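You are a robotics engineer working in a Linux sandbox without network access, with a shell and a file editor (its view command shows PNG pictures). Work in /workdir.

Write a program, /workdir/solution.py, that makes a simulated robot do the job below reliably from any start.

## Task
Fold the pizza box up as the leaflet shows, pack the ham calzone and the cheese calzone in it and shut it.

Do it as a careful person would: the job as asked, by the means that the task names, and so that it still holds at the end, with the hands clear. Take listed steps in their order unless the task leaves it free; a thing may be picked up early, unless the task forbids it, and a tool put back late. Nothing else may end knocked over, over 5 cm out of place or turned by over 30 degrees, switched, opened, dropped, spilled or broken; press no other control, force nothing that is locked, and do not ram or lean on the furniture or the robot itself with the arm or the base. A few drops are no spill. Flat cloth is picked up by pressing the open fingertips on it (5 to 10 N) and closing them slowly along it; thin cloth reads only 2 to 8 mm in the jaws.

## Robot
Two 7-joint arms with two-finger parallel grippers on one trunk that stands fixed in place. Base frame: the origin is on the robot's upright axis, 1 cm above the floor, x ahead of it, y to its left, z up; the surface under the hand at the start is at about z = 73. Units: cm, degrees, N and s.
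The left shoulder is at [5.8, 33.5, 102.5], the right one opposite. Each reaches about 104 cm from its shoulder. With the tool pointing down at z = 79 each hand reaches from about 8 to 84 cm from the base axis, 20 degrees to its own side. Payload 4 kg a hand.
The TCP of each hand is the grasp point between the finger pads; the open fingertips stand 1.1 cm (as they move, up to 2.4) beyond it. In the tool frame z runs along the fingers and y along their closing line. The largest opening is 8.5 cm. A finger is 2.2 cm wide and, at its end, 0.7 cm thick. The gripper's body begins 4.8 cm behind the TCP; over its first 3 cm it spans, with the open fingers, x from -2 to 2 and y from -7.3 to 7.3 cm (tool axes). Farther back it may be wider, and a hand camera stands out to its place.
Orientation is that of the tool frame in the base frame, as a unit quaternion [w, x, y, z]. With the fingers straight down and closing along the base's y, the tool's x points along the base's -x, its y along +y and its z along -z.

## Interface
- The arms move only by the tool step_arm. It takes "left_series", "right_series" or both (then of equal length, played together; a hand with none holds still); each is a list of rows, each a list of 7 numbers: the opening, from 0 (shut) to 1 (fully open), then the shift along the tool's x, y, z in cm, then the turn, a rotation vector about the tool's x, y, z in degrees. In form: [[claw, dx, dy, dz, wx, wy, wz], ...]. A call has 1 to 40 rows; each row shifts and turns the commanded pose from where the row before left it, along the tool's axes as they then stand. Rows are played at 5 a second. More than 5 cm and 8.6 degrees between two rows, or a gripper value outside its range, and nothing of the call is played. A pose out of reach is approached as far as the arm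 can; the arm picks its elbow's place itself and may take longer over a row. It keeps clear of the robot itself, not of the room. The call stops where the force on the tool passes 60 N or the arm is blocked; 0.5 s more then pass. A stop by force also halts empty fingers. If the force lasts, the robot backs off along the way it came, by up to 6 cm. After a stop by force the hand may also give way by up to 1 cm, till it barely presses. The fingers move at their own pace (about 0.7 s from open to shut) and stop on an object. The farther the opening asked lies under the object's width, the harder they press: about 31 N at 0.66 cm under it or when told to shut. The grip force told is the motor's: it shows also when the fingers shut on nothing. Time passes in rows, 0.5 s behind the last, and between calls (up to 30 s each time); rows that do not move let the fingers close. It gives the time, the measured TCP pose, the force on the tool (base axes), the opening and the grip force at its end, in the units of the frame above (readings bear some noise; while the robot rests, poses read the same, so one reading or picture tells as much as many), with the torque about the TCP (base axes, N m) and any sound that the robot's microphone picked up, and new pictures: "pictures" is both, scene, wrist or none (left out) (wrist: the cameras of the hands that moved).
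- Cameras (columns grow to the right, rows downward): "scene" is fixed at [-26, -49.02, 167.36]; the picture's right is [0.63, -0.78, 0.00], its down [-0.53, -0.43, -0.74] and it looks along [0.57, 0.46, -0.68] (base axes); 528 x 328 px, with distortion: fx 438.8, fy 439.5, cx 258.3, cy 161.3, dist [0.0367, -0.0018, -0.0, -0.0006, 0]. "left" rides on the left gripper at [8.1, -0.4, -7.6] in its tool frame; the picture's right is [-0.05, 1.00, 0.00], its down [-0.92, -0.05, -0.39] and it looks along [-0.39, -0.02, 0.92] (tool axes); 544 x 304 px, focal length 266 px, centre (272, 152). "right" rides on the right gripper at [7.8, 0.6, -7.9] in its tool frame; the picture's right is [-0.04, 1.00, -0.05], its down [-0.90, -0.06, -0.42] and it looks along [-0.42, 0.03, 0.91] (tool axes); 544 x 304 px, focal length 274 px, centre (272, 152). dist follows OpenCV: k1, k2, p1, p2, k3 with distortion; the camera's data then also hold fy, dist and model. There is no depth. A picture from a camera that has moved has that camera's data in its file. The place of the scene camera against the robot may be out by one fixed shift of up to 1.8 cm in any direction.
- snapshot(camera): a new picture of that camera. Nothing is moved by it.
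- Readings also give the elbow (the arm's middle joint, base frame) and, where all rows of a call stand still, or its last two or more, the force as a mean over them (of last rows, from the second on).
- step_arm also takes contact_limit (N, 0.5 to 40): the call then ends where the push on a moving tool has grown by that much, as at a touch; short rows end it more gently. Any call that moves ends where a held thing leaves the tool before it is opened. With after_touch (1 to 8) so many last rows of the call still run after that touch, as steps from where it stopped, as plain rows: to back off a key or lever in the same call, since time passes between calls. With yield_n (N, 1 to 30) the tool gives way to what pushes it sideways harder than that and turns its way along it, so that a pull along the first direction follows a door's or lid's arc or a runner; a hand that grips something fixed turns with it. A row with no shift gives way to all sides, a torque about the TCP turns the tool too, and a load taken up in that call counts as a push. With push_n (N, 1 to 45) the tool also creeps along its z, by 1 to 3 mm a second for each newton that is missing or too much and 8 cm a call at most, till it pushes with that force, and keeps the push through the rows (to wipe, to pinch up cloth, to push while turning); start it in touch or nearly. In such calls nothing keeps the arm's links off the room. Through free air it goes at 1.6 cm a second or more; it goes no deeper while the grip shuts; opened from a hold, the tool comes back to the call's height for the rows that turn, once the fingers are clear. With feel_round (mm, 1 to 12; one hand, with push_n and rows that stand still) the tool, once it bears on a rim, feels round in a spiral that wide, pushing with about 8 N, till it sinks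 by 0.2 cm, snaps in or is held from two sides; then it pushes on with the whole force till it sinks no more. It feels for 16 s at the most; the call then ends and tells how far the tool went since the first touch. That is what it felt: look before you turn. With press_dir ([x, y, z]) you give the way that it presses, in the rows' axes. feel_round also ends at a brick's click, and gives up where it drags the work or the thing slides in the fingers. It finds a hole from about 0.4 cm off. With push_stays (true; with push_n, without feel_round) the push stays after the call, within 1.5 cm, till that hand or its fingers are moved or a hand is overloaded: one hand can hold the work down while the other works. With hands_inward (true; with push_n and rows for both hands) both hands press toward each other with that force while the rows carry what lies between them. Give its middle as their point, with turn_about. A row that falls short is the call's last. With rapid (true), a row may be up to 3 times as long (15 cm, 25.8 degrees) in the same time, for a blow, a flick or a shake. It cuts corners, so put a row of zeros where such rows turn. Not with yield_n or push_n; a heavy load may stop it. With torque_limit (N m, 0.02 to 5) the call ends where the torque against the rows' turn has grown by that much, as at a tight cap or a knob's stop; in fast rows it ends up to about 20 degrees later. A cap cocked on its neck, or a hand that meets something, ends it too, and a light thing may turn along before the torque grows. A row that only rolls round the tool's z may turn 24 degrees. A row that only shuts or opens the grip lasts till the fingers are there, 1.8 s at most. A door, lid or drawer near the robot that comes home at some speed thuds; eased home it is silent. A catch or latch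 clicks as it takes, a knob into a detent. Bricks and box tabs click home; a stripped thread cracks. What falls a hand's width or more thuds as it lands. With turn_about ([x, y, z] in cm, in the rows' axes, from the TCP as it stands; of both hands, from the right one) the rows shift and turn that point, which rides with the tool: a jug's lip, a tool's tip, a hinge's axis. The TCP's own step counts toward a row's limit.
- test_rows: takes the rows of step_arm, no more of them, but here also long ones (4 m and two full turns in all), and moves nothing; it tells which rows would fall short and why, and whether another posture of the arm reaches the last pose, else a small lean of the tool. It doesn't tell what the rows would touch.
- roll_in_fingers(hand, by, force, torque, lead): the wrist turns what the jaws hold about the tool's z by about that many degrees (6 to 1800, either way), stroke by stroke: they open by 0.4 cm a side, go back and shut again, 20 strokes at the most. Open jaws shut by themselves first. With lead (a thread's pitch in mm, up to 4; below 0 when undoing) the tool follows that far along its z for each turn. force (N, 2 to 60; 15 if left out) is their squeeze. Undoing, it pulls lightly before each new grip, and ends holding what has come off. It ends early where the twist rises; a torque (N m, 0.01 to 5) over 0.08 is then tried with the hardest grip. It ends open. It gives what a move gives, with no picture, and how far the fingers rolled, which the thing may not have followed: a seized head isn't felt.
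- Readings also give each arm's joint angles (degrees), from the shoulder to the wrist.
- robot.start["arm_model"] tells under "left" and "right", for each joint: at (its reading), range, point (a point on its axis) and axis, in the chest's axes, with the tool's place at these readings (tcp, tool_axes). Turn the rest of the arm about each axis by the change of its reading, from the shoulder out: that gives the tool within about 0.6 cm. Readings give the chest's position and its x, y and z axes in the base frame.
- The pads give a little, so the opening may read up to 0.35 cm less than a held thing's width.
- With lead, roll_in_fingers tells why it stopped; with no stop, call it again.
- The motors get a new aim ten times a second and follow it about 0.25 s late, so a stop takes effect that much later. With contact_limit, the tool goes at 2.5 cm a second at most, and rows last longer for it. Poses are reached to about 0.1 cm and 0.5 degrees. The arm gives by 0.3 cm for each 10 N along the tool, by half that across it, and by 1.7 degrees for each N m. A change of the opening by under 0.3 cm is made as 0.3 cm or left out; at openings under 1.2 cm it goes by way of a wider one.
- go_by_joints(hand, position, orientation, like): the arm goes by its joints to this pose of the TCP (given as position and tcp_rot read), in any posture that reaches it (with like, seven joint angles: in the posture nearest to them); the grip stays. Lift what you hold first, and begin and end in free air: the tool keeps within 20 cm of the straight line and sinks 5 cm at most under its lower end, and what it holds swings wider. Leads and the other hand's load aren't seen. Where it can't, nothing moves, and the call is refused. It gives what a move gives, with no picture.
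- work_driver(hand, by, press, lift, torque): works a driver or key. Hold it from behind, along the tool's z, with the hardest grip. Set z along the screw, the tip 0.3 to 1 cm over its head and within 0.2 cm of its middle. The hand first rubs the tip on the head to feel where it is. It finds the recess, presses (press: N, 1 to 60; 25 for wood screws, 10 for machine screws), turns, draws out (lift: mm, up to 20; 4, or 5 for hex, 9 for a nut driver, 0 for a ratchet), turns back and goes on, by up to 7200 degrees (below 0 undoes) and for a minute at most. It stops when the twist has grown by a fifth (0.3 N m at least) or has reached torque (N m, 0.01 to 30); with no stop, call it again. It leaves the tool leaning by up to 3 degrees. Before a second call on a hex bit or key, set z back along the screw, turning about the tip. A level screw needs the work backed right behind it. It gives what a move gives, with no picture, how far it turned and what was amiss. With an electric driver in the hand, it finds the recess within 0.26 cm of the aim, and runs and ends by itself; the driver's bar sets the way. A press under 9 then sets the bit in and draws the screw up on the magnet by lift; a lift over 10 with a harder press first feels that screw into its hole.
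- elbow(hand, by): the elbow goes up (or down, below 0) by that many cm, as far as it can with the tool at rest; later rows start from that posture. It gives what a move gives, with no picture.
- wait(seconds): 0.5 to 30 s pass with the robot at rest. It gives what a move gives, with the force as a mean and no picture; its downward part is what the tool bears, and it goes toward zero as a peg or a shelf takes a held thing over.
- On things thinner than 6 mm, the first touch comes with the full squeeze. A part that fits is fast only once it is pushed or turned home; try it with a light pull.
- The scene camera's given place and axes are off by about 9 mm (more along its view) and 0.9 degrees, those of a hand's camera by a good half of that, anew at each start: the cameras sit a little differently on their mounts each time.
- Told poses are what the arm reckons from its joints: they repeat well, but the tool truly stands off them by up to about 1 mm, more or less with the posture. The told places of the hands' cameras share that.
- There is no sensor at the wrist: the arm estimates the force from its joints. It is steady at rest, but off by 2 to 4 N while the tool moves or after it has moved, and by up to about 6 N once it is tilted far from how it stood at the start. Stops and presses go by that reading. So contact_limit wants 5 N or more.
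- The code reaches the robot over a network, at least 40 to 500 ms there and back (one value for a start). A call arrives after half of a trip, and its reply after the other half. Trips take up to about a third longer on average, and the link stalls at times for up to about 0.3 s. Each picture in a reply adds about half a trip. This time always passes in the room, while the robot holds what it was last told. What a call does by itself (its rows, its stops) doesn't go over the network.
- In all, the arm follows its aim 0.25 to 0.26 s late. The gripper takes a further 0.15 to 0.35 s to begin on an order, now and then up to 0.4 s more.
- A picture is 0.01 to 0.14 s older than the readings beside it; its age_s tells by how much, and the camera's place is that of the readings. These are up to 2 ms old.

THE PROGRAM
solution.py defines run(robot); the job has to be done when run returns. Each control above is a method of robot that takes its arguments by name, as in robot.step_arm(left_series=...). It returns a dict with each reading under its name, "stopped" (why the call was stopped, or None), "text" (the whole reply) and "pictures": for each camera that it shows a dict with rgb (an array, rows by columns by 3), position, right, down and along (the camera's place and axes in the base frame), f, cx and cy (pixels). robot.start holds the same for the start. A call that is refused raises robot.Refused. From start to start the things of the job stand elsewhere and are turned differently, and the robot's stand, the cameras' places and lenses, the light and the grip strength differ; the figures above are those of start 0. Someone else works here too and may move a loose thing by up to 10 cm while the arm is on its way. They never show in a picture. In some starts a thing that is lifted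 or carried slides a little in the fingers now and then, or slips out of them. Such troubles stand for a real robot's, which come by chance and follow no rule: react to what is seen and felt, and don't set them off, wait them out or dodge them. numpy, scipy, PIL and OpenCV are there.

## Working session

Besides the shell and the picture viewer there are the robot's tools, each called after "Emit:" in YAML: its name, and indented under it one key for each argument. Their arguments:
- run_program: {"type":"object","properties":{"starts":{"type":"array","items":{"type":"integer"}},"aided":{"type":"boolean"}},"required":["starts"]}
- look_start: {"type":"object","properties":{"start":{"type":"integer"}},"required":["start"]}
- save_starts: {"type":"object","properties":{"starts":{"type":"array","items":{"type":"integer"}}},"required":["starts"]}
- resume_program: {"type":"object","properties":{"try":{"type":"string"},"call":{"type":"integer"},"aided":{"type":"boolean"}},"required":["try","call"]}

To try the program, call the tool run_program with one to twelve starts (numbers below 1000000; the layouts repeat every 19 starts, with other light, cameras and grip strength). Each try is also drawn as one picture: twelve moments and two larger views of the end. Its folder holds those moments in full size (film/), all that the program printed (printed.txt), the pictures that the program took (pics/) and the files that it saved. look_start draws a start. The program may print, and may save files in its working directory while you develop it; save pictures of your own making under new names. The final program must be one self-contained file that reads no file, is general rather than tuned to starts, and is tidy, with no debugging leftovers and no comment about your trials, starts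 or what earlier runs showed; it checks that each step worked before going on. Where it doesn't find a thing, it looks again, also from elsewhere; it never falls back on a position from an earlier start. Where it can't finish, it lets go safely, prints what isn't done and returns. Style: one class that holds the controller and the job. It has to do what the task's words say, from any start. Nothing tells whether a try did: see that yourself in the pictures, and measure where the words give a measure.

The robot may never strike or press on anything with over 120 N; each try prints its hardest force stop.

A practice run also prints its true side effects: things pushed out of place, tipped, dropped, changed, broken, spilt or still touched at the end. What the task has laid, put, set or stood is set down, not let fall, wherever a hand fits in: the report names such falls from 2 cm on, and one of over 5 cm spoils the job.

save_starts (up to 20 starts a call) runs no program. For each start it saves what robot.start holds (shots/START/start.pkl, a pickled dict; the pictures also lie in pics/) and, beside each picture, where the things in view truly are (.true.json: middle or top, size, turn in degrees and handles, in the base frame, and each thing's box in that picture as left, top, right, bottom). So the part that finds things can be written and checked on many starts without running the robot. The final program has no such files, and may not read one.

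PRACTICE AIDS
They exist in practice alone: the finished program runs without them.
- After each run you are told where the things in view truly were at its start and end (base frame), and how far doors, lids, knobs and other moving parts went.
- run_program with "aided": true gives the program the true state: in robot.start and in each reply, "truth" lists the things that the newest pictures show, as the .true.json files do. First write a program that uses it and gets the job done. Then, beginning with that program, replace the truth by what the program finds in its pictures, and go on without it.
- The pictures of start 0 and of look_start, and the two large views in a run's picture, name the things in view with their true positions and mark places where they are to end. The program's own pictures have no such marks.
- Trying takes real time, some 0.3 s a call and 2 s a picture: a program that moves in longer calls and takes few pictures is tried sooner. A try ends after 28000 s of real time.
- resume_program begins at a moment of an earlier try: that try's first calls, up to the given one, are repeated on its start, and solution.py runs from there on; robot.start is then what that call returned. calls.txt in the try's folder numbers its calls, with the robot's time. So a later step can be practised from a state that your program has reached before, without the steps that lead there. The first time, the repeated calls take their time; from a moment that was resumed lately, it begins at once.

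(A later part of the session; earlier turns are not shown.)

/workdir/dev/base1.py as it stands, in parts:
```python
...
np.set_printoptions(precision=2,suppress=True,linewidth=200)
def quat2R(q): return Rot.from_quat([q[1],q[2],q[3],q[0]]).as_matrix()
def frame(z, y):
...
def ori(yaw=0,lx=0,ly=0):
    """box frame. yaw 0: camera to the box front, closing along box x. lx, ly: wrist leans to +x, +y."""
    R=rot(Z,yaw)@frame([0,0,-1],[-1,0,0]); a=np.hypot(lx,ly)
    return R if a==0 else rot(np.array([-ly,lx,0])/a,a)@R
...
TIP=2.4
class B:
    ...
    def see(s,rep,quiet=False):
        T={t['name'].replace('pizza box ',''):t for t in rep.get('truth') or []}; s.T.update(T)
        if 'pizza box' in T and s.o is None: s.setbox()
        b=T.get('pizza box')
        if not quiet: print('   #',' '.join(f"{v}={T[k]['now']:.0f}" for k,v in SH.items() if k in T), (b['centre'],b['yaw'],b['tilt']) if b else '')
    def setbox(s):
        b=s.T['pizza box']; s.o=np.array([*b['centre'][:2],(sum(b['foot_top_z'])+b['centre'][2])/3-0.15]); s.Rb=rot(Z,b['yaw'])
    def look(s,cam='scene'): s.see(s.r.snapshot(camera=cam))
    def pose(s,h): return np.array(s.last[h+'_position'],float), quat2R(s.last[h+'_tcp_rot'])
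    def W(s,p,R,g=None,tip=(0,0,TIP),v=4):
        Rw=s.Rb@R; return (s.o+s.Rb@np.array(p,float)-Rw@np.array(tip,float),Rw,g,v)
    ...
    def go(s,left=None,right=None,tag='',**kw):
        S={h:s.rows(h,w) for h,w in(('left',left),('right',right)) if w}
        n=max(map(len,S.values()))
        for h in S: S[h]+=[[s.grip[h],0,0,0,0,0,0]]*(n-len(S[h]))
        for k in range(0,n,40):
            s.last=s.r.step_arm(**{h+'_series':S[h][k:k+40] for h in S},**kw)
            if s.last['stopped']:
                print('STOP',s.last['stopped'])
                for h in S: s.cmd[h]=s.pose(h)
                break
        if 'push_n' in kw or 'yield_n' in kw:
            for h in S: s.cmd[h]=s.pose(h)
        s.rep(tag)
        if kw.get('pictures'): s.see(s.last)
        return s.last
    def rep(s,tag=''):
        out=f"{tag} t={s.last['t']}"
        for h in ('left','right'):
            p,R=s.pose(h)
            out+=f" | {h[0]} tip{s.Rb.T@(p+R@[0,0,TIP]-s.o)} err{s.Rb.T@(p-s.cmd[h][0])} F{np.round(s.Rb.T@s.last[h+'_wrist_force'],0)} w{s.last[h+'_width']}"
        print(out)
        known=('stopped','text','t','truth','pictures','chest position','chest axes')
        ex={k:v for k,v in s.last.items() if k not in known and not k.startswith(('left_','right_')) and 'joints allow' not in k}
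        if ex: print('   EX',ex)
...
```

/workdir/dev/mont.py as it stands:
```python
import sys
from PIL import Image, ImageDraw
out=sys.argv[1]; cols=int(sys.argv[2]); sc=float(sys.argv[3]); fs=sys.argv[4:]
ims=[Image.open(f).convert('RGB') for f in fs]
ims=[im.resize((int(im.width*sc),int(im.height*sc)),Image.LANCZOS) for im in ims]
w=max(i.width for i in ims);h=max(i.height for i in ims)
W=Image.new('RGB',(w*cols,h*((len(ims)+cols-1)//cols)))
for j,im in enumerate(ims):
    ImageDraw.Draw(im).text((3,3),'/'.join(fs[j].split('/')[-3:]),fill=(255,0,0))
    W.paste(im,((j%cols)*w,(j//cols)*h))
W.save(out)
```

View /workdir/v/a.png

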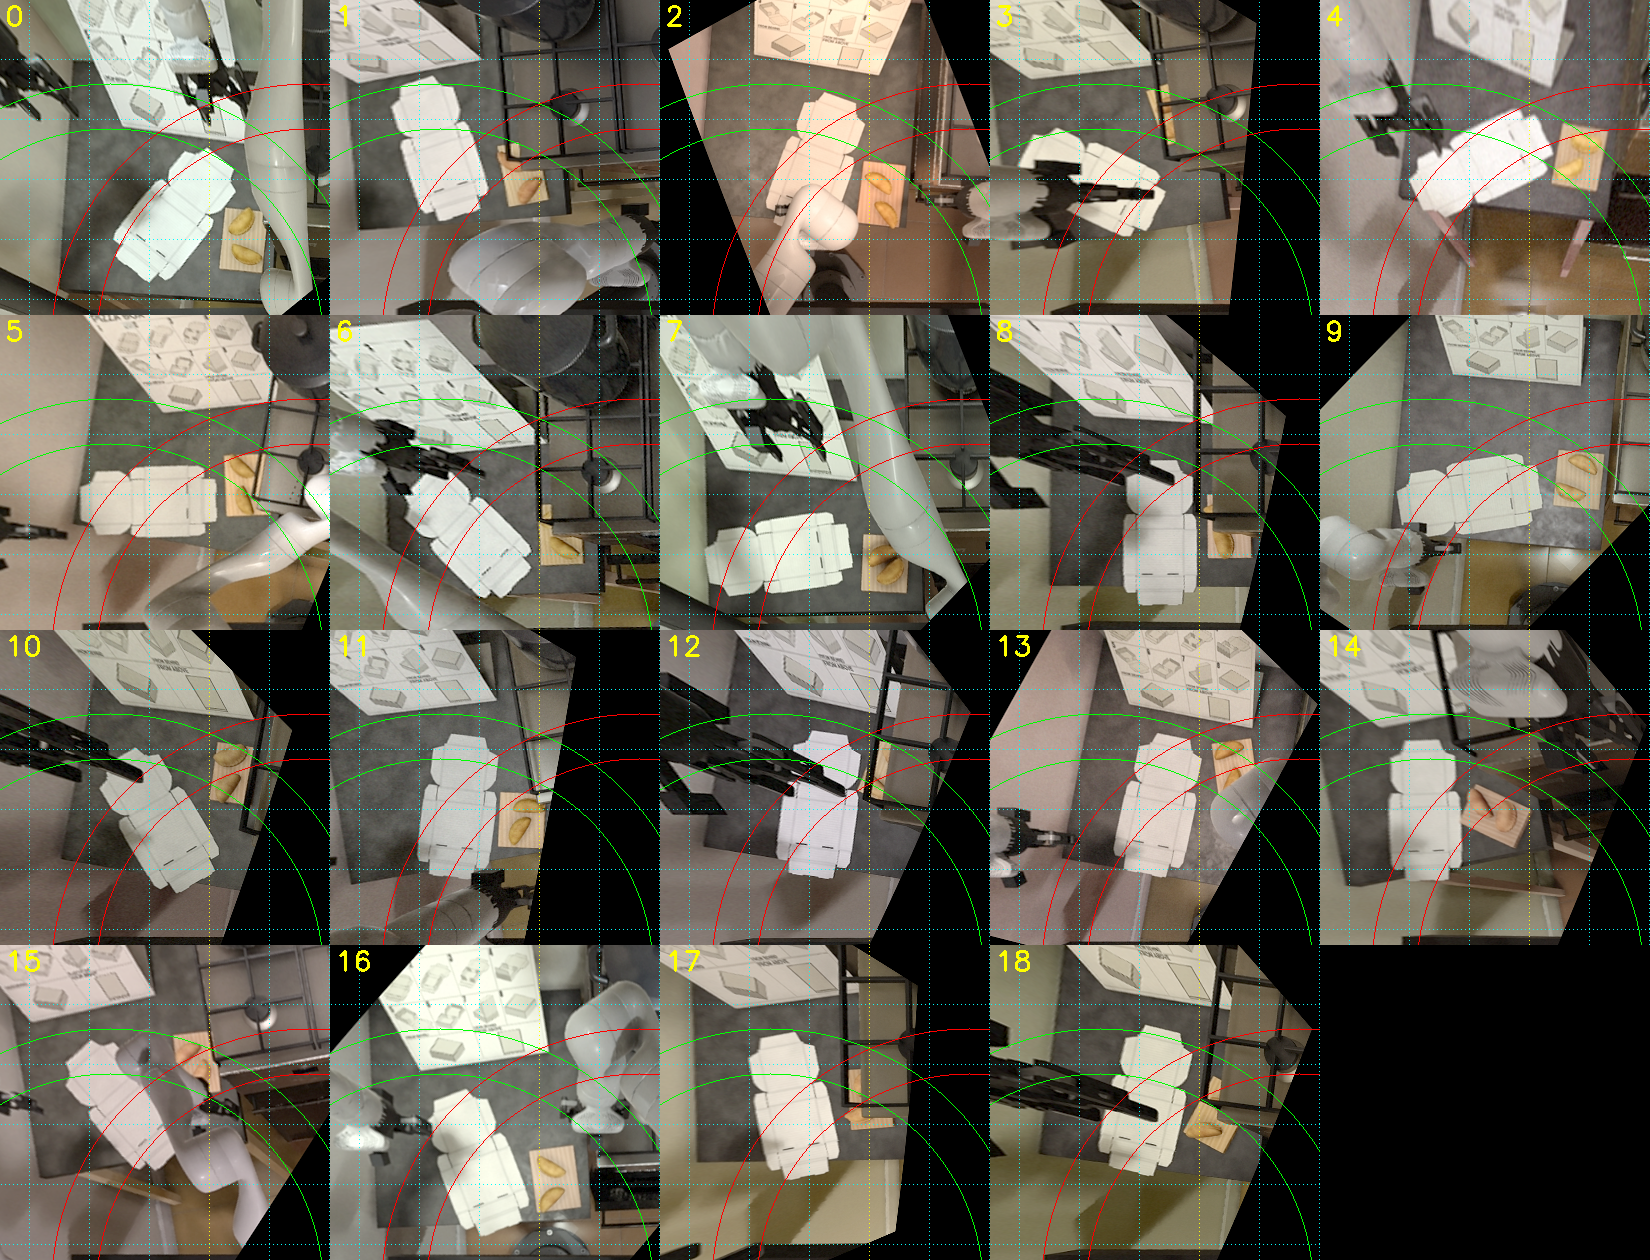

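```bash
cd /workdir && python3 - <<'E'
s=open('dev/base1.py').read()
s=s.replace("def quat2R","""_log=open('log.txt','w')
def print(*a): _log.write(' '.join(map(str,a))+'\\n'); _log.flush()
class Abort(Exception): pass
def run(robot):
    try: main(robot)
    except Abort: print('ABORT')
def quat2R""",1)
s=s.replace("""                print('STOP',s.last['stopped'])
""","""                if 'as much as was asked' not in s.last['stopped']: print('STOP',s.last['stopped'])
                if 'blocked' in s.last['stopped']: s.rep(tag); raise Abort()
""")
s=s.replace("""        s.rep(tag)
        if kw""","""        s.rep(tag,list(S))
        if kw""")
s=s.replace("def rep(s,tag=''):","def rep(s,tag='',hs=('left','right')):\n        pickle.dump({k:v for k,v in s.last.items() if k not in('pictures','text')}|{'tag':tag},open('replies.pkl','ab'))")
s=s.replace("        for h in ('left','right'):\n            p,R","        for h in hs:\n            p,R")
s=s.replace("and 'joints allow' not in k","and 'joints allow' not in k and 'so far' not in k and 'stopped in' not in k")
s=s.replace("HOLD=","""    def elbow(s,h,by):
        s.last=s.r.elbow(hand=h,by=by); print('elbow',s.last[h+'_elbow'],s.last[h+'_joint angles'],s.last['stopped']); s.rep('elbow',[])
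HOLD=""")
open('dev/base1.py','w').write(s)
E
cat > dev/last.sh <<'E'
#!/bin/bash
# usage: last.sh [npics] [pattern] [cols] [scale]
cd /workdir; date; d=$(ls -dt runs/* | head -1); echo $d; cat $d/log.txt; python3 dev/mont.py v/a.png ${3:-3} ${4:-1} $(ls $d/pics/*${2}.png | tail -${1:-9})
E
chmod +x dev/last.sh
cat dev/base1.py > solution.py; cat >> solution.py <<'E'
def main(robot):
    b=B(robot); W=b.W
    b.elbow('left',20)
    RL=ori(0,-10); RR=ori()
    b.go([W([-5,0,1.2],RL,0)],[W([13.5,0,1],RR,0)],'pre')
    print(b.last['left_elbow'],b.last['left_joint angles'])
    b.go(right=[W([13.5,0,-1],RR,v=0.15)],tag='touch',contact_limit=5)
    b.o[2]=b.pose('right')[0][2]-TIP
    b.go(right=[W([13.5,0,0.5],RR,v=0.5)],tag='up')
    b.go([W([-5,0,-1],RL,v=0.15)],tag='touch',contact_limit=6)
    b.go([HOLD]*8,tag='press',push_n=25,push_stays=True)
    t=(0,0.7,TIP)
    for pre in (0.1,0.2,0.3):
        b.go(right=[W([13.5,0,1],RR),W([13.5,0,0.0],RR,v=0.2)],tag='down')
        b.go(right=[W([11.,0,0.0],RR,tip=t,v=0.1)],tag='edge',contact_limit=7)
        x=(b.Rb.T@(b.pose('right')[0]-b.o))[0]-0.7; r=4.3-pre
        b.go(right=[W([x-pre,0,0.0],RR,tip=t,v=0.1)],tag='pre')
        for a in (5,10,20,30,45):
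            b.go(right=[W([x-4.3+r*np.cos(np.radians(a)),0,4*np.sin(np.radians(min(a,30)))],RR,tip=t,v=0.2)],tag=f'a{a}',pictures='wrist')
        b.go(right=[W([13,0,2],RR,tip=t,v=0.5)],tag='back'); b.see(b.last); b.look('right')
        if b.T['right side']['now']>5: break
E
```

```text
(no output)
```

Emit:
run_program:
  starts: [8]
  aided: true

```text
start 8: the program ran to its end; ended at 56 s after 36 calls; force stops 0; side effects: pizza box is still touched; picture: runs/005_start8/film.png
truly, at the start (base frame, cm): pizza box middle [40.5, 12.3, 74.8], turned -89.0 degrees; ham calzone middle [53.9, -9.2, 77.0], turned 110.0 degrees; pizza box inside top [40.7, 12.3, 75.0], turned -89.0 degrees; cheese calzone middle [43.9, -10.2, 77.0], turned -165.0 degrees; baking board middle [49.1, -10.7, 75.2], turned -89.0 degrees; pizza box left back ear middle [50.2, 22.2, 74.8], turned to 0.0 degrees (shut 90.0, open 0.0); pizza box back wall middle [50.4, 12.4, 74.8], turned to -0.0 degrees (shut 90.0, open 0.0); pizza box left lid wing middle [59.8, 21.4, 74.8], turned to 0.0 degrees (shut 90.0, open 0.0); pizza box left side middle [40.4, 22.1, 74.8], turned to 0.0 degrees (shut 90.0, open 0.0); pizza box lid middle [59.7, 12.6, 74.8], turned to -0.0 degrees (shut 90.0, open 0.0); pizza box right back ear middle [50.4, 2.7, 74.8], turned to 0.0 degrees (shut 90.0, open 0.0); pizza box right lid wing middle [60.1, 3.7, 74.8], turned to 0.0 degrees (shut 90.0, open 0.0); pizza box lid flap middle [68.5, 12.7, 74.8], turned to 0.0 degrees (shut 90.0, open 0.0); pizza box right side middle [40.7, 2.5, 74.8], turned to 0.0 degrees (shut 90.0, open 0.0); pizza box left front ear middle [30.4, 22.0, 74.8], turned to -0.0 degrees (shut 90.0, open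 0.0); pizza box front wall middle [30.7, 12.2, 74.8], turned to -0.0 degrees (shut 90.0, open 0.0)
truly, at the end (base frame, cm): pizza box middle [40.6, 12.3, 74.8], turned -89.0 degrees; ham calzone middle [53.9, -9.2, 77.0], turned 110.0 degrees; pizza box inside top [40.8, 12.3, 75.0], turned -89.0 degrees; cheese calzone middle [43.9, -10.2, 77.0], turned -165.0 degrees; pizza box left side middle [40.5, 22.1, 74.8], turned to 0.0 degrees (shut 90.0, open 0.0); pizza box right side middle [40.7, 2.4, 74.8], turned to 0.1 degrees (shut 90.0, open 0.0); pizza box left back ear middle [50.3, 22.2, 74.8], turned to 0.0 degrees (shut 90.0, open 0.0); pizza box left front ear middle [30.5, 21.9, 74.8], turned to 0.0 degrees (shut 90.0, open 0.0); pizza box right back ear middle [50.5, 2.6, 74.8], turned to 0.0 degrees (shut 90.0, open 0.0); pizza box front wall middle [30.8, 12.1, 74.8], turned to 0.0 degrees (shut 90.0, open 0.0); pizza box right front ear middle [30.7, 2.3, 74.8], turned to 0.0 degrees (shut 90.0, open 0.0); pizza box back wall middle [50.5, 12.4, 74.8], turned to 0.0 degrees (shut 90.0, open 0.0); baking board middle [49.1, -10.7, 75.2], turned -89.0 degrees; pizza box wall top middle [28.3, 12.1, 74.8], turned to -0.0 degrees (shut 90.0, open 0.0); pizza box inner wall middle [25.9, 12.1, 74.8], turned to -0.0 degrees (shut 90.0, open 0.0); pizza box left lid wing middle [59.9, 21.3, 74.8], turned to 0.0 degrees (shut 90.0, open 0.0)
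truly, parts that move: pizza box left back ear turns from 90 (shut) to 0 (open) degrees: 0 at the start, 0 to 0 on the way, 0 at the end; pizza box back wall turns from 90 (shut) to 0 (open) degrees: -0 at the start, -0 to -0 on the way, 0 at the end; pizza box left lid wing turns from 90 (shut) to 0 (open) degrees: 0 at the start, 0 to 0 on the way, 0 at the end; pizza box left side turns from 90 (shut) to 0 (open) degrees: 0 at the start, 0 to 0 on the way, 0 at the end; pizza box lid turns from 90 (shut) to 0 (open) degrees: -0 at the start, -0 to -0 on the way, -0 at the end; pizza box right back ear turns from 90 (shut) to 0 (open) degrees: 0 at the start, 0 to 0 on the way, 0 at the end; pizza box right lid wing turns from 90 (shut) to 0 (open) degrees: 0 at the start, 0 to 0 on the way, 0 at the end; pizza box lid flap turns from 90 (shut) to 0 (open) degrees: 0 at the start, 0 to 0 on the way, 0 at the end
```

```bash
/workdir/dev/last.sh 6
```

```text
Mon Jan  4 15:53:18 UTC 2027
runs/005_start8
   # LS=0 RS=0 LFE=-0 LBE=0 RBE=0 FW=-0 BW=-0 LID=-0 LW=0 RW=0 FL=0 ([40.5, 12.3, 74.8], -89.0, 0)
elbow [22.0, 31.89, 141.38] [5.8, 22.6, -15.8, 78.8, 6.2, 79.3, 158.5] None
elbow t=1.9
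   EX {'left hand out of reach, approached as far as the arm can': 'row 1'}
pre t=4.2 | l tip[-5.04  0.05  1.2 ] err[-0.04  0.06  0.  ] F[ 1. -0.  1.] w0.0 | r tip[13.56 -0.06  0.96] err[ 0.05 -0.06 -0.04] F[-1.  0. -1.] w0.0
[30.49, 33.5, 136.71] [0.2, 35.9, -21.4, 122.4, 8.1, 20.7, 153.9]
touch t=6.6 | r tip[13.51  0.01 -0.02] err[0. 0. 0.] F[ 1.  1. -1.] w0.0
up t=7.6 | r tip[13.52 -0.04  0.5 ] err[ 0.02 -0.04  0.  ] F[ 1.  0. -2.] w0.0
touch t=10.0 | l tip[-5.03  0.02  0.35] err[0. 0. 0.] F[ 1. -0.  1.] w0.0
press t=12.2 | l tip[-5.01  0.03  0.26] err[0. 0. 0.] F[-2. -4. 25.] w0.0
down t=14.0 | r tip[13.49 -0.05 -0.02] err[-0.01 -0.05 -0.02] F[-1.  0. -1.] w0.0
edge t=17.7 | r tip[12.55 -0.07  0.03] err[0. 0. 0.] F[ 2.  1. -1.] w0.0
pre t=18.7 | r tip[12.52 -0.05  0.01] err[ 0.09 -0.06  0.01] F[ 5.  0. -0.] w0.0
a5 t=19.6 | r tip[12.5  -0.06  0.2 ] err[ 0.09 -0.07 -0.15] F[ 4.  1. -2.] w0.0
   # LS=0 RS=3 LFE=0 RFE=0 LBE=0 RBE=0 FW=-0 WT=-0 IW=-0 BW=0 LW=0 ([40.6, 12.3, 74.8], -89.0, 0)
a10 t=20.8 | r tip[12.26 -0.05  0.71] err[-0.09 -0.06  0.02] F[-0.  1. -1.] w0.0
   # LS=0 RS=1 LFE=0 RFE=0 LBE=0 RBE=0 FW=-0 WT=-0 IW=-0 BW=0 LW=0 ([40.6, 12.3, 74.8], -89.0, 0)
a20 t=22.2 | r tip[12.15  0.06  1.36] err[-0.    0.05 -0.01] F[ 0.  2. -1.] w0.0
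   # LS=0 RS=1 LFE=0 RFE=0 LBE=0 RBE=0 FW=-0 WT=-0 IW=-0 BW=0 LW=0 ([40.6, 12.3, 74.8], -89.0, 0)
a30 t=23.6 | r tip[11.77  0.    1.99] err[-0.08 -0.01 -0.01] F[-0.  1. -1.] w0.0
   # LS=0 RS=1 LFE=0 RFE=0 LBE=0 RBE=0 FW=-0 WT=-0 IW=-0 BW=0 LW=0 ([40.6, 12.3, 74.8], -89.0, 0)
a45 t=25.1 | r tip[11.14  0.    2.03] err[-0.04 -0.    0.03] F[ 0.  1. -2.] w0.0
   # LS=0 RS=1 LFE=0 RFE=0 LBE=0 RBE=0 FW=-0 WT=-0 IW=-0 BW=0 LW=0 ([40.6, 12.3, 74.8], -89.0, 0)
back t=26.7 | r tip[13.69 -0.02  1.98] err[ 0.01 -0.03 -0.02] F[ 0.  2. -2.] w0.0
   # LS=0 RS=1 LFE=0 RFE=0 LBE=0 RBE=0 FW=-0 WT=-0 IW=-0 BW=0 LW=0 ([40.6, 12.3, 74.8], -89.0, 0)
   # LS=0 RS=1 LFE=0 RFE=0 LBE=0 RBE=0 FW=-0 WT=-0 IW=-0 BW=0 LW=0 ([40.6, 12.3, 74.8], -89.0, 0)
down t=28.5 | r tip[13.44 -0.01 -0.01] err[-0.05 -0.01 -0.01] F[ 0.  1. -0.] w0.0
edge t=32.2 | r tip[12.57 -0.01  0.01] err[0. 0. 0.] F[ 1.  2. -1.] w0.0
pre t=33.4 | r tip[12.52  0.    0.01] err[0.17 0.01 0.01] F[6. 0. 2.] w0.0
a5 t=34.4 | r tip[12.52 -0.02  0.22] err[ 0.19 -0.01 -0.13] F[ 5.  2. -2.] w0.0
   # LS=0 RS=3 LFE=0 RFE=0 LBE=0 RBE=0 FW=-0 WT=-0 IW=-0 BW=0 LW=0 ([40.6, 12.3, 74.8], -89.0, 0)
a10 t=35.4 | r tip[12.49 -0.    0.52] err[ 0.2   0.01 -0.17] F[ 4.  2. -3.] w0.0
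   # LS=0 RS=7 LFE=0 RFE=0 LBE=0 RBE=0 FW=-0 WT=-0 IW=-0 BW=0 LW=0 ([40.6, 12.3, 74.8], -89.0, 0)
a20 t=36.8 | r tip[11.98  0.02  1.4 ] err[-0.1   0.02  0.03] F[ 1.  1. -2.] w0.0
   # LS=0 RS=-0 LFE=0 RFE=0 LBE=0 RBE=0 FW=-0 WT=-0 IW=-0 BW=0 LW=0 ([40.6, 12.3, 74.8], -89.0, 0)
a30 t=38.2 | r tip[11.7   0.05  2.  ] err[-0.09  0.06  0.  ] F[-0.  2. -2.] w0.0
   # LS=0 RS=-0 LFE=0 RFE=0 LBE=0 RBE=0 FW=-0 WT=-0 IW=-0 BW=0 LW=0 ([40.6, 12.3, 74.8], -89.0, 0)
a45 t=39.6 | r tip[11.05  0.06  2.02] err[-0.09  0.07  0.02] F[-1.  2. -2.] w0.0
   # LS=0 RS=-0 LFE=0 RFE=0 LBE=0 RBE=0 FW=-0 WT=-0 IW=-0 BW=0 LW=0 ([40.6, 12.3, 74.8], -89.0, 0)
back t=41.5 | r tip[13.58 -0.01  1.98] err[-0.1   0.   -0.02] F[-0.  1. -2.] w0.0
   # LS=0 RS=-0 LFE=0 RFE=0 LBE=0 RBE=0 FW=-0 WT=-0 IW=-0 BW=0 LW=0 ([40.6, 12.3, 74.8], -89.0, 0)
   # LS=0 RS=-0 LFE=0 RFE=0 LBE=0 RBE=0 FW=-0 WT=-0 IW=-0 BW=0 LW=0 ([40.6, 12.3, 74.8], -89.0, 0)
down t=43.3 | r tip[13.39  0.03 -0.02] err[-0.09  0.04 -0.02] F[-1.  1.  2.] w0.0
edge t=46.9 | r tip[12.59 -0.    0.01] err[0. 0. 0.] F[ 2.  1. -1.] w0.0
pre t=48.3 | r tip[12.55  0.01  0.01] err[0.25 0.01 0.01] F[ 5.  0. -0.] w0.0
a5 t=49.2 | r tip[12.52  0.02  0.25] err[ 0.24  0.03 -0.1 ] F[ 5.  1. -2.] w0.0
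   # LS=0 RS=3 LFE=0 RFE=0 LBE=0 RBE=0 FW=-0 WT=-0 IW=-0 BW=0 LW=0 ([40.6, 12.3, 74.8], -89.0, 0)
a10 t=50.2 | r tip[12.52  0.01  0.46] err[ 0.28  0.02 -0.23] F[ 4.  0. -3.] w0.0
   # LS=0 RS=6 LFE=0 RFE=0 LBE=0 RBE=0 FW=-0 WT=-0 IW=-0 BW=0 LW=0 ([40.6, 12.3, 74.8], -89.0, 0)
a20 t=51.7 | r tip[11.9  -0.01  1.33] err[-0.15 -0.01 -0.04] F[-2.  0.  0.] w0.0
   # LS=0 RS=0 LFE=0 RFE=0 LBE=0 RBE=0 FW=0 WT=-0 IW=-0 BW=0 LW=0 ([40.6, 12.3, 74.8], -89.0, 0)
a30 t=53.1 | r tip[11.66  0.03  2.04] err[-0.08  0.03  0.04] F[-1. -0.  0.] w0.0
   # LS=0 RS=0 LFE=0 RFE=0 LBE=0 RBE=0 FW=0 WT=-0 IW=-0 BW=0 LW=0 ([40.6, 12.3, 74.8], -89.0, 0)
a45 t=54.5 | r tip[11.04  0.05  1.95] err[-0.08  0.06 -0.05] F[-1.  1. -1.] w0.0
   # LS=0 RS=0 LFE=0 RFE=0 LBE=0 RBE=0 FW=0 WT=-0 IW=-0 BW=0 LW=0 ([40.6, 12.3, 74.8], -89.0, 0)
back t=56.3 | r tip[13.65 -0.03  1.98] err[-0.03 -0.03 -0.02] F[-2.  2. -2.] w0.0
   # LS=0 RS=0 LFE=0 RFE=0 LBE=0 RBE=0 FW=0 WT=-0 IW=-0 BW=0 LW=0 ([40.6, 12.3, 74.8], -89.0, 0)
   # LS=0 RS=0 LFE=0 RFE=0 LBE=0 RBE=0 FW=0 WT=-0 IW=-0 BW=0 LW=0 ([40.6, 12.3, 74.8], -89.0, 0)
```

```bash
cd /workdir && cat dev/base1.py > solution.py; cat >> solution.py <<'E'
def main(robot):
    b=B(robot); W=b.W
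    b.elbow('left',20)
    RL=ori(0,-10); RR=ori()
    b.go([W([-5.5,0,1.2],RL,0)],[W([13.5,0,1],RR,0)],'pre')
    b.o[2]-=0.02
    b.go([W([-5.5,0,-1],RL,v=0.15)],tag='touch',contact_limit=6)
    b.go([HOLD]*8,tag='press',push_n=30,push_stays=True)
    t=(0,0.7,TIP); x=11.9
    for pre in (0.5,0.8,1.2):
        b.go(right=[W([13.5,0,1],RR),W([13.5,0,0.0],RR,v=0.2),W([x-pre,0,0.0],RR,tip=t,v=0.2)],tag='pre');r=4.3-pre
        for a in (10,20,30,45,60):
            b.go(right=[W([x-4.3+r*np.cos(np.radians(a)),0,r*np.sin(np.radians(a))],RR,tip=t,v=0.2),HOLD,HOLD],tag=f'a{a}'); b.see(b.last)
            if b.T['right side']['now']<2 and a>20: break
        b.look('right')
        b.go(right=[W([13,0,2],RR,tip=t,v=0.5)],tag='back'); b.look('right')
        if b.T['right side']['now']>15: break
    else: return
    for x in (9,8.3,7.8,7.3,6.8,6.3):
        b.go(right=[W([13,0,1],RR,tip=t,v=0.5),W([11,0,1],RR,tip=t,v=0.5),W([x+1,0,3],RR,tip=t,v=0.5),W([x,0,3],RR,tip=t,v=0.3),HOLD,HOLD],tag=f'x{x}',pictures='wrist')
        b.go(right=[W([12,0,3],RR,tip=t,v=0.5)],tag='back',pictures='wrist')
    robot.wait(seconds=20); b.look('right'); b.look()
E
```

```text
(no output)
```

Emit:
run_program:
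  starts: [8]
  aided: true

```text
start 8: the program ran to its end; ended at 100 s after 35 calls; force stops 0; side effects: pizza box is still touched; picture: runs/006_start8/film.png
truly, at the start (base frame, cm): pizza box middle [40.5, 12.3, 74.8], turned -89.0 degrees; ham calzone middle [53.9, -9.2, 77.0], turned 110.0 degrees; pizza box inside top [40.7, 12.3, 75.0], turned -89.0 degrees; cheese calzone middle [43.9, -10.2, 77.0], turned -165.0 degrees; baking board middle [49.1, -10.7, 75.2], turned -89.0 degrees; pizza box left back ear middle [50.2, 22.2, 74.8], turned to 0.0 degrees (shut 90.0, open 0.0); pizza box back wall middle [50.4, 12.4, 74.8], turned to -0.0 degrees (shut 90.0, open 0.0); pizza box left lid wing middle [59.8, 21.4, 74.8], turned to 0.0 degrees (shut 90.0, open 0.0); pizza box left side middle [40.4, 22.1, 74.8], turned to 0.0 degrees (shut 90.0, open 0.0); pizza box lid middle [59.7, 12.6, 74.8], turned to -0.0 degrees (shut 90.0, open 0.0); pizza box right back ear middle [50.4, 2.7, 74.8], turned to 0.0 degrees (shut 90.0, open 0.0); pizza box right lid wing middle [60.1, 3.7, 74.8], turned to 0.0 degrees (shut 90.0, open 0.0); pizza box lid flap middle [68.5, 12.7, 74.8], turned to 0.0 degrees (shut 90.0, open 0.0); pizza box right side middle [40.7, 2.5, 74.8], turned to 0.0 degrees (shut 90.0, open 0.0); pizza box left front ear middle [30.4, 22.0, 74.8], turned to -0.0 degrees (shut 90.0, open 0.0); pizza box front wall middle [30.7, 12.2, 74.8], turned to -0.0 degrees (shut 90.0, open 0.0)
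truly, at the end (base frame, cm): pizza box middle [40.8, 12.2, 74.8], turned -89.0 degrees; ham calzone middle [53.9, -9.2, 77.0], turned 110.0 degrees; pizza box inside top [40.9, 12.2, 75.0], turned -89.0 degrees; cheese calzone middle [43.9, -10.2, 77.0], turned -165.0 degrees; pizza box left side middle [40.7, 22.0, 74.8], turned to 0.0 degrees (shut 90.0, open 0.0); pizza box right side middle [40.8, 3.5, 76.8], turned to 62.5 degrees (shut 90.0, open 0.0); pizza box left back ear middle [50.4, 22.1, 74.8], turned to 0.0 degrees (shut 90.0, open 0.0); pizza box left front ear middle [30.6, 21.9, 74.8], turned to -0.0 degrees (shut 90.0, open 0.0); pizza box right front ear middle [30.8, 3.4, 76.7], turned to 0.0 degrees (shut 90.0, open 0.0); pizza box right back ear middle [50.6, 3.6, 76.7], turned to 0.0 degrees (shut 90.0, open 0.0); pizza box front wall middle [30.9, 12.1, 74.8], turned to -0.0 degrees (shut 90.0, open 0.0); pizza box back wall middle [50.6, 12.3, 74.8], turned to 0.0 degrees (shut 90.0, open 0.0); pizza box wall top middle [28.4, 12.1, 74.8], turned to -0.0 degrees (shut 90.0, open 0.0); baking board middle [49.1, -10.7, 75.2], turned -89.0 degrees; pizza box inner wall middle [26.0, 12.0, 74.8], turned to -0.0 degrees (shut 90.0, open 0.0); pizza box left lid wing middle [60.1, 21.2, 74.8], turned to 0.0 degrees (shut 90.0, open 0.0)
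truly, parts that move: pizza box left back ear turns from 90 (shut) to 0 (open) degrees: 0 at the start, 0 to 0 on the way, 0 at the end; pizza box back wall turns from 90 (shut) to 0 (open) degrees: -0 at the start, -0 to -0 on the way, 0 at the end; pizza box left lid wing turns from 90 (shut) to 0 (open) degrees: 0 at the start, 0 to 0 on the way, 0 at the end; pizza box left side turns from 90 (shut) to 0 (open) degrees: 0 at the start, 0 to 0 on the way, 0 at the end; pizza box lid turns from 90 (shut) to 0 (open) degrees: -0 at the start, -0 to -0 on the way, -0 at the end; pizza box right back ear turns from 90 (shut) to 0 (open) degrees: 0 at the start, 0 to 0 on the way, 0 at the end; pizza box right lid wing turns from 90 (shut) to 0 (open) degrees: 0 at the start, 0 to 0 on the way, 0 at the end; pizza box lid flap turns from 90 (shut) to 0 (open) degrees: 0 at the start, 0 to 0 on the way, 0 at the end
```

```bash
/workdir/dev/last.sh 6 | sed -E 's/ [A-Z]+=-?0\b//g'
```

```text
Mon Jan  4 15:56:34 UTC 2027
runs/006_start8
   # ([40.5, 12.3, 74.8], -89.0, 0)
elbow [22.0, 31.89, 141.38] [5.8, 22.6, -15.8, 78.8, 6.2, 79.3, 158.5] None
elbow t=1.9
   EX {'left hand out of reach, approached as far as the arm can': 'row 1'}
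pre t=4.4 | l tip[-5.5   0.02  1.17] err[ 0.02  0.02 -0.03] F[1. 0. 1.] w0.0 | r tip[13.52 -0.1   1.  ] err[ 0.02 -0.1  -0.  ] F[-1.  1. -1.] w0.0
touch t=6.8 | l tip[-5.48 -0.01  0.35] err[0. 0. 0.] F[0. 0. 2.] w0.0
press t=8.9 | l tip[-5.46 -0.01  0.25] err[0. 0. 0.] F[-5. -6. 31.] w0.0
pre t=12.1 | r tip[12.49 -0.1   0.02] err[ 0.37 -0.1   0.02] F[5. 0. 0.] w0.0
a10 t=13.9 | r tip[12.47 -0.11  0.44] err[ 0.41 -0.11 -0.22] F[ 5.  1. -3.] w0.0
   # RS=6 ([40.6, 12.3, 74.8], -89.0, 0)
a20 t=15.7 | r tip[11.93 -0.11  1.3 ] err[ 0.07 -0.12 -0.  ] F[-1.  1. -2.] w0.0
   # ([40.6, 12.3, 74.8], -89.0, 0)
a30 t=17.5 | r tip[11.62 -0.11  1.92] err[ 0.03 -0.11  0.02] F[-0.  0. -2.] w0.0
   # ([40.6, 12.3, 74.8], -89.0, 0)
   # ([40.6, 12.3, 74.8], -89.0, 0)
back t=19.3 | r tip[13.75 -0.1   2.01] err[ 0.05 -0.1   0.01] F[-1.  2. -2.] w0.0
   # ([40.6, 12.3, 74.8], -89.0, 0)
pre t=23.1 | r tip[12.47 -0.12  0.01] err[ 0.65 -0.12  0.01] F[ 8. -0.  2.] w0.0
a10 t=24.9 | r tip[12.44 -0.13  0.39] err[ 0.66 -0.13 -0.22] F[ 8.  0. -2.] w0.0
   # RS=5 ([40.6, 12.3, 74.8], -89.0, 0)
a20 t=26.7 | r tip[12.37 -0.08  0.95] err[ 0.75 -0.07 -0.25] F[10.  1. -4.] w0.0
   # RS=13 ([40.6, 12.3, 74.8], -89.0, 0)
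a30 t=28.4 | r tip[12.17 -0.08  1.47] err[ 0.8  -0.07 -0.28] F[11.  1. -3.] w0.0
   # RS=20 ([40.6, 12.3, 74.8], -89.0, 0)
a45 t=30.4 | r tip[11.65 -0.05  2.41] err[ 0.84 -0.04 -0.07] F[12. -0.  0.] w0.0
   # RS=34 ([40.6, 12.3, 74.8], -89.0, 0)
a60 t=32.4 | r tip[10.85 -0.03  3.21] err[ 0.77 -0.03  0.18] F[12.  0.  6.] w0.0
   # RS=50 ([40.6, 12.3, 74.8], -89.0, 0)
   # RS=50 ([40.6, 12.3, 74.8], -89.0, 0)
back t=34.7 | r tip[13.9  -0.08  2.  ] err[ 0.2  -0.08 -0.  ] F[-0.  2. -1.] w0.0
   # RS=22 ([40.6, 12.3, 74.8], -89.0, 0)
x9 t=38.7 | r tip[10.18 -0.03  3.57] err[ 0.47 -0.04  0.57] F[ 8.  0. 11.] w0.0
   # RS=70 ([40.7, 12.3, 74.8], -89.0, 0)
back t=40.6 | r tip[12.8  -0.12  3.04] err[ 0.1  -0.12  0.04] F[-2.  2. -1.] w0.0
   # RS=33 ([40.7, 12.3, 74.8], -89.0, 0)
x8.3 t=45.4 | r tip[ 9.4  -0.07  2.99] err[ 0.4  -0.07 -0.01] F[3. 0. 2.] w0.0
   # RS=86 ([40.7, 12.3, 74.8], -89.0, 0)
back t=47.6 | r tip[12.92 -0.11  3.  ] err[ 0.22 -0.12 -0.  ] F[-0.  0.  0.] w0.0
   # RS=42 ([40.7, 12.3, 74.8], -89.0, 0)
x7.8 t=52.4 | r tip[ 8.77 -0.05  2.96] err[ 0.26 -0.05 -0.04] F[ 2.  1. -2.] w0.0
   # RS=95 ([40.7, 12.3, 74.8], -89.0, 0)
back t=55.0 | r tip[12.86 -0.1   2.96] err[ 0.16 -0.1  -0.04] F[-0.  1. -3.] w0.0
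   # RS=48 ([40.7, 12.3, 74.8], -89.0, 0)
x7.3 t=60.0 | r tip[ 8.26 -0.12  2.91] err[ 0.26 -0.12 -0.09] F[ 4.  2. -1.] w0.0
   # RS=102 ([40.7, 12.3, 74.8], -89.0, 0)
back t=62.6 | r tip[12.88 -0.14  3.01] err[ 0.19 -0.14  0.01] F[-2.  1. -1.] w0.0
   # RS=53 ([40.7, 12.3, 74.8], -89.0, 0)
x6.8 t=67.8 | r tip[ 7.79 -0.09  3.01] err[ 0.29 -0.1   0.01] F[ 2.  1. -1.] w0.0
   # RS=109 ([40.7, 12.3, 74.8], -89.0, 0)
back t=70.6 | r tip[12.81 -0.11  2.93] err[ 0.11 -0.11 -0.07] F[-2.  1. -2.] w0.0
   # RS=58 ([40.7, 12.2, 74.8], -89.0, 0)
x6.3 t=76.0 | r tip[ 7.3  -0.08  3.01] err[ 0.3  -0.09  0.01] F[ 3.  1. -0.] w0.0
   # RS=115 ([40.7, 12.2, 74.8], -89.0, 0)
back t=79.2 | r tip[12.87 -0.08  2.97] err[ 0.17 -0.08 -0.03] F[-1.  1. -2.] w0.0
   # RS=62 ([40.7, 12.2, 74.8], -89.0, 0)
   # RS=62 ([40.8, 12.2, 74.8], -89.0, 0)
   # RS=62 ([40.8, 12.2, 74.8], -89.0, 0)
```

```bash
cd /workdir && python3 - <<'E'
s=open('dev/base1.py').read()
s=s.replace("if k in T), (b['centre']","if k in T and abs(T[k]['now'])>0.5), (b['centre']")
s=s.replace("        if kw.get('pictures'): s.see(s.last)","        s.see(s.last)")
s=s.replace("def print(*a): _log.write(' '.join(map(str,a))+'\\n')","def print(*a): _log.write(('' if a and str(a[0])=='   #' else '\\n')+' '.join(map(str,a)))")
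s+='''
def cs(a): return np.cos(np.radians(a))
def sn(a): return np.sin(np.radians(a))
'''
open('dev/base1.py','w').write(s)
E
cat dev/base1.py > solution.py; cat >> solution.py <<'E'
def main(robot):
    b=B(robot); W=b.W
    RR=ori(0,17); t=(0,0.7,TIP)
    def arc(a,r=3.3): return W([7.65+r*cs(a)+0.15*sn(a),0,0.15+r*sn(a)-0.15*cs(a)],RR,tip=t,v=0.5)
    b.go(right=[arc(55)],tag='ready')
    def bend(a,hold=0):
        As=list(np.arange(70,a,15))+[a]
        b.go(right=[arc(x) for x in As]+[HOLD],tag=f'bend{a}')
        if hold: robot.wait(seconds=hold)
        b.go(right=[arc(x) for x in As[::-1]]+[arc(55)],tag='rel')
    bend(115);bend(115);bend(115,5);bend(115,30)
    for a in (125,135,145,155,165,175): bend(a)
    robot.wait(seconds=30); b.look('right'); b.look()
E
```

```text
(no output)
```

Emit:
resume_program:
  try: "006_start8"
  call: 34
  aided: true

```text
start 8: the program ran to its end; ended at 228 s after 26 calls; force stops 0; side effects: pizza box is still touched; picture: runs/007_start8/film.png
truly, at the start (base frame, cm): pizza box middle [40.5, 12.3, 74.8], turned -89.0 degrees; ham calzone middle [53.9, -9.2, 77.0], turned 110.0 degrees; pizza box inside top [40.7, 12.3, 75.0], turned -89.0 degrees; cheese calzone middle [43.9, -10.2, 77.0], turned -165.0 degrees; baking board middle [49.1, -10.7, 75.2], turned -89.0 degrees; pizza box left back ear middle [50.2, 22.2, 74.8], turned to 0.0 degrees (shut 90.0, open 0.0); pizza box back wall middle [50.4, 12.4, 74.8], turned to -0.0 degrees (shut 90.0, open 0.0); pizza box left lid wing middle [59.8, 21.4, 74.8], turned to 0.0 degrees (shut 90.0, open 0.0); pizza box left side middle [40.4, 22.1, 74.8], turned to 0.0 degrees (shut 90.0, open 0.0); pizza box lid middle [59.7,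 12.6, 74.8], turned to -0.0 degrees (shut 90.0, open 0.0); pizza box right back ear middle [50.4, 2.7, 74.8], turned to 0.0 degrees (shut 90.0, open 0.0); pizza box right lid wing middle [60.1, 3.7, 74.8], turned to 0.0 degrees (shut 90.0, open 0.0); pizza box lid flap middle [68.5, 12.7, 74.8], turned to 0.0 degrees (shut 90.0, open 0.0); pizza box right side middle [40.7, 2.5, 74.8], turned to 0.0 degrees (shut 90.0, open 0.0); pizza box left front ear middle [30.4, 22.0, 74.8], turned to -0.0 degrees (shut 90.0, open 0.0); pizza box front wall middle [30.7, 12.2, 74.8], turned to -0.0 degrees (shut 90.0, open 0.0)
truly, at the end (base frame, cm): pizza box middle [40.9, 12.1, 74.8], turned -89.0 degrees; ham calzone middle [53.9, -9.2, 77.0], turned 110.0 degrees; pizza box inside top [41.0, 12.1, 75.0], turned -89.0 degrees; cheese calzone middle [43.9, -10.2, 77.0], turned -165.0 degrees; pizza box right side middle [40.9, 4.4, 77.0], turned to 87.8 degrees (shut 90.0, open 0.0); pizza box left side middle [40.8, 21.9, 74.8], turned to 0.0 degrees (shut 90.0, open 0.0); pizza box right back ear middle [50.3, 3.1, 76.9], turned to -33.9 degrees (shut 90.0, open 0.0); pizza box right front ear middle [31.4, 2.8, 76.9], turned to -33.9 degrees (shut 90.0, open 0.0); pizza box left back ear middle [50.5, 22.0, 74.8], turned to 0.0 degrees (shut 90.0, open 0.0); pizza box left front ear middle [30.7, 21.8, 74.8], turned to -0.0 degrees (shut 90.0, open 0.0); pizza box front wall middle [31.0, 12.0, 74.8], turned to -0.0 degrees (shut 90.0, open 0.0); pizza box back wall middle [50.7, 12.2, 74.8], turned to 0.0 degrees (shut 90.0, open 0.0); pizza box wall top middle [28.5, 12.0, 74.8], turned to -0.0 degrees (shut 90.0, open 0.0); baking board middle [49.1, -10.7, 75.2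], turned -89.0 degrees; pizza box inner wall middle [26.1, 12.0, 74.8], turned to -0.0 degrees (shut 90.0, open 0.0); pizza box left lid wing middle [60.2, 21.1, 74.8], turned to 0.0 degrees (shut 90.0, open 0.0)
truly, parts that move: pizza box left back ear turns from 90 (shut) to 0 (open) degrees: 0 at the start, 0 to 0 on the way, 0 at the end; pizza box back wall turns from 90 (shut) to 0 (open) degrees: -0 at the start, -0 to -0 on the way, 0 at the end; pizza box left lid wing turns from 90 (shut) to 0 (open) degrees: 0 at the start, 0 to 0 on the way, 0 at the end; pizza box left side turns from 90 (shut) to 0 (open) degrees: 0 at the start, 0 to 0 on the way, 0 at the end; pizza box lid turns from 90 (shut) to 0 (open) degrees: -0 at the start, -0 to -0 on the way, -0 at the end; pizza box right back ear turns from 90 (shut) to 0 (open) degrees: 0 at the start, -51.4 to 0 on the way, -33.9 at the end; pizza box right lid wing turns from 90 (shut) to 0 (open) degrees: 0 at the start, 0 to 0 on the way, 0 at the end; pizza box lid flap turns from 90 (shut) to 0 (open) degrees: 0 at the start, 0 to 0 on the way, 0 at the end
```

```bash
/workdir/dev/last.sh 6
```

```text
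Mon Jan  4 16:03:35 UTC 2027
runs/007_start8
   # RS=62 ([40.8, 12.2, 74.8], -89.0, 0)
ready t=101.3 | r tip[10.38 -0.05  2.64] err[ 0.03 -0.05  0.08] F[-1.  3. -2.] w0.0   # RS=67 ([40.8, 12.2, 74.8], -89.0, 0)
bend115 t=103.7 | r tip[7.16 0.06 3.01] err[0.09 0.05 0.01] F[ 3.  1. -1.] w0.0   # RS=112 ([40.8, 12.2, 74.8], -89.0, 0)
rel t=106.0 | r tip[10.4  -0.07  2.52] err[ 0.05 -0.07 -0.04] F[-0.  1. -1.] w0.0   # RS=66 ([40.8, 12.2, 74.8], -89.0, 0)
bend115 t=108.4 | r tip[7.17 0.03 3.  ] err[0.1  0.03 0.  ] F[ 2.  1. -1.] w0.0   # RS=112 ([40.8, 12.2, 74.8], -89.0, 0)
rel t=110.8 | r tip[10.36 -0.01  2.6 ] err[ 0.01 -0.01  0.04] F[-0.  1. -1.] w0.0   # RS=67 ([40.8, 12.2, 74.8], -89.0, 0)
bend115 t=113.2 | r tip[7.16 0.04 2.99] err[ 0.09  0.03 -0.01] F[ 2.  1. -0.] w0.0   # RS=112 ([40.8, 12.2, 74.8], -89.0, 0)
rel t=121.1 | r tip[10.37  0.01  2.55] err[ 0.03  0.01 -0.01] F[-1.  1. -0.] w0.0   # RS=67 ([40.8, 12.2, 74.8], -89.0, 0)
bend115 t=123.5 | r tip[7.17 0.   3.02] err[0.09 0.   0.02] F[ 2.  3. -1.] w0.0   # RS=112 ([40.8, 12.2, 74.8], -89.0, 0)
rel t=156.6 | r tip[10.31 -0.02  2.59] err[-0.04 -0.02  0.03] F[-1.  2.  0.] w0.0   # RS=68 ([40.8, 12.2, 74.8], -89.0, 0)
bend125 t=159.3 | r tip[6.64 0.04 2.79] err[0.08 0.03 0.06] F[2. 2. 0.] w0.0   # RS=120 ([40.8, 12.2, 74.8], -89.0, 0)
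rel t=162.1 | r tip[10.39 -0.03  2.56] err[ 0.04 -0.03 -0.  ] F[-1.  1. -1.] w0.0   # RS=67 ([40.8, 12.2, 74.8], -89.0, 0)
bend135 t=165.1 | r tip[6.17 0.02 2.48] err[0.07 0.01 0.1 ] F[3. 1. 2.] w0.0   # RS=130 ([40.8, 12.2, 74.8], -89.0, 0)
rel t=168.1 | r tip[10.38  0.01  2.55] err[ 0.04  0.01 -0.01] F[1. 0. 0.] w0.0   # RS=71 ([40.8, 12.2, 74.8], -89.0, 0)
bend145 t=171.2 | r tip[5.86 0.03 2.18] err[0.15 0.03 0.22] F[4. 0. 6.] w0.0   # RS=137 RFE=-4 RBE=-4 ([40.8, 12.2, 74.8], -89.0, 0)
rel t=174.4 | r tip[10.35 -0.    2.56] err[ 0. -0. -0.] F[-1.  2.  1.] w0.0   # RS=75 RFE=-1 RBE=-1 ([40.8, 12.2, 74.8], -89.0, 0)
bend155 t=178.0 | r tip[5.64 0.01 1.96] err[ 0.24 -0.    0.49] F[ 8. -0. 10.] w0.0   # RS=142 RFE=-16 RBE=-15 ([40.8, 12.2, 74.8], -89.0, 0)
rel t=181.6 | r tip[10.33 -0.02  2.54] err[-0.02 -0.02 -0.02] F[-2.  2.  0.] w0.0   # RS=80 RFE=-5 RBE=-5 ([40.8, 12.2, 74.8], -89.0, 0)
bend165 t=185.4 | r tip[5.48 0.04 1.76] err[0.3  0.03 0.82] F[ 9. -1. 16.] w0.0   # RS=147 RFE=-27 RBE=-27 ([40.8, 12.2, 74.8], -89.0, 0)
rel t=189.2 | r tip[10.35 -0.08  2.52] err[ 0.   -0.08 -0.04] F[-0.  1. -0.] w0.0   # RS=83 RFE=-13 RBE=-13 ([40.8, 12.2, 74.8], -89.0, 0)
bend175 t=193.1 | r tip[5.29 0.03 1.45] err[0.23 0.02 1.07] F[ 9. -2. 22.] w0.0   # RS=154 RFE=-51 RBE=-51 ([40.8, 12.2, 74.8], -89.0, 0)
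rel t=197.1 | r tip[10.31  0.02  2.51] err[-0.03  0.02 -0.05] F[0. 2. 0.] w0.0   # RS=88 RFE=-34 RBE=-34 ([40.8, 12.2, 74.8], -89.0, 0)   # RS=88 RFE=-34 RBE=-34 ([40.9, 12.1, 74.8], -89.0, 0)   # RS=88 RFE=-34 RBE=-34 ([40.9, 12.1, 74.8], -89.0, 0)
```

```bash
cd /workdir
cat dev/base1.py > solution.py; cat >> solution.py <<'E'
def main(robot):
    b=B(robot); W=b.W
    b.elbow('left',20); b.o[2]-=0.02
    to=(0,0,1.1)
    b.go([W([0,0,1.2],ori(90),1,tip=to)],tag='pre')
    b.go([W([0,0,-1],ori(90),tip=to,v=0.15)],tag='touch open',contact_limit=6)
    b.go([HOLD]*5,tag='press',push_n=10)
    z=b.pose('left')[0][2]-b.o[2]-1.1
    b.go([W([-4,2,z],ori(90),tip=to,v=1)],tag='drag',push_n=10)
    b.go([W([-4,2,z],ori(130),tip=to,v=1)],tag='turn',push_n=10)
    b.go([W([-4,2,z],ori(90),tip=to,v=1)],tag='turn',push_n=10)
    b.go([HOLD]*8,tag='press',push_n=30)
    b.go([W([-8,2,z],ori(90),tip=to,v=0.5)],tag='drag30',push_n=30)
    b.go([W([-8,2,3],ori(90),tip=to,v=1)],tag='up'); z=b.o[2]; b.setbox(); b.o[2]=z
    RR=ori(0,25,-15)
    b.go([W([-14,0,1],ori(90),0)],[W([2,0,10],RR,0),W([2,0,1.5],RR,0)],'pre')
    b.go(right=[W([2,0,-1],RR,v=0.15)],tag='touch',contact_limit=6)
    p,R=b.cmd['right']
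    for d in (0.3,0.6,0.9,1.2): b.go(right=[(p-[0,0,d],R,None,0.3),HOLD],tag=f'down{d}')
    x=11.95
    for name,RL,g,t in (('side',ori(90),0,(1.1,0,TIP)),('pad',ori(0,-6),0.5,(0,2.125,2.2)),('back',ori(0),0,(0,-0.7,TIP))):
        pre=0.45; r=4.3-pre
        b.go([W([-13,0,1],RL,g,tip=t),HOLD,HOLD],tag=name)
        b.go([W([-13,0,-1],RL,g,tip=t,v=0.15)],tag='touch',contact_limit=5)
        p,R=b.pose('left'); z=(p+R@t)[2]-b.o[2]; print('z',z)
        b.go([W([-x+pre,0,z],RL,tip=t,v=0.2)],tag='pre',pictures='wrist')
        for a in (10,20,30):
            b.go([W([-x+4.3-r*cs(a),0,z+r*sn(a)],RL,tip=t,v=0.2)],tag=f'a{a}')
            print('      rot',np.degrees(Rot.from_matrix(b.Rb.T@b.pose('left')[1]@b.cmd['left'][1].T@b.Rb).as_rotvec()))
        b.go([W([-13,0,2],RL,tip=t,v=0.5),W([-13,0,4],RL,tip=t),W([-11,0,4],ori(45),0),W([-11,0,0.3],ori(45),0,v=1),W([-11,0,3],ori(45),0),W([-14,0,3],ori(45),0)],tag='flat')
E
```

```text
(no output)
```

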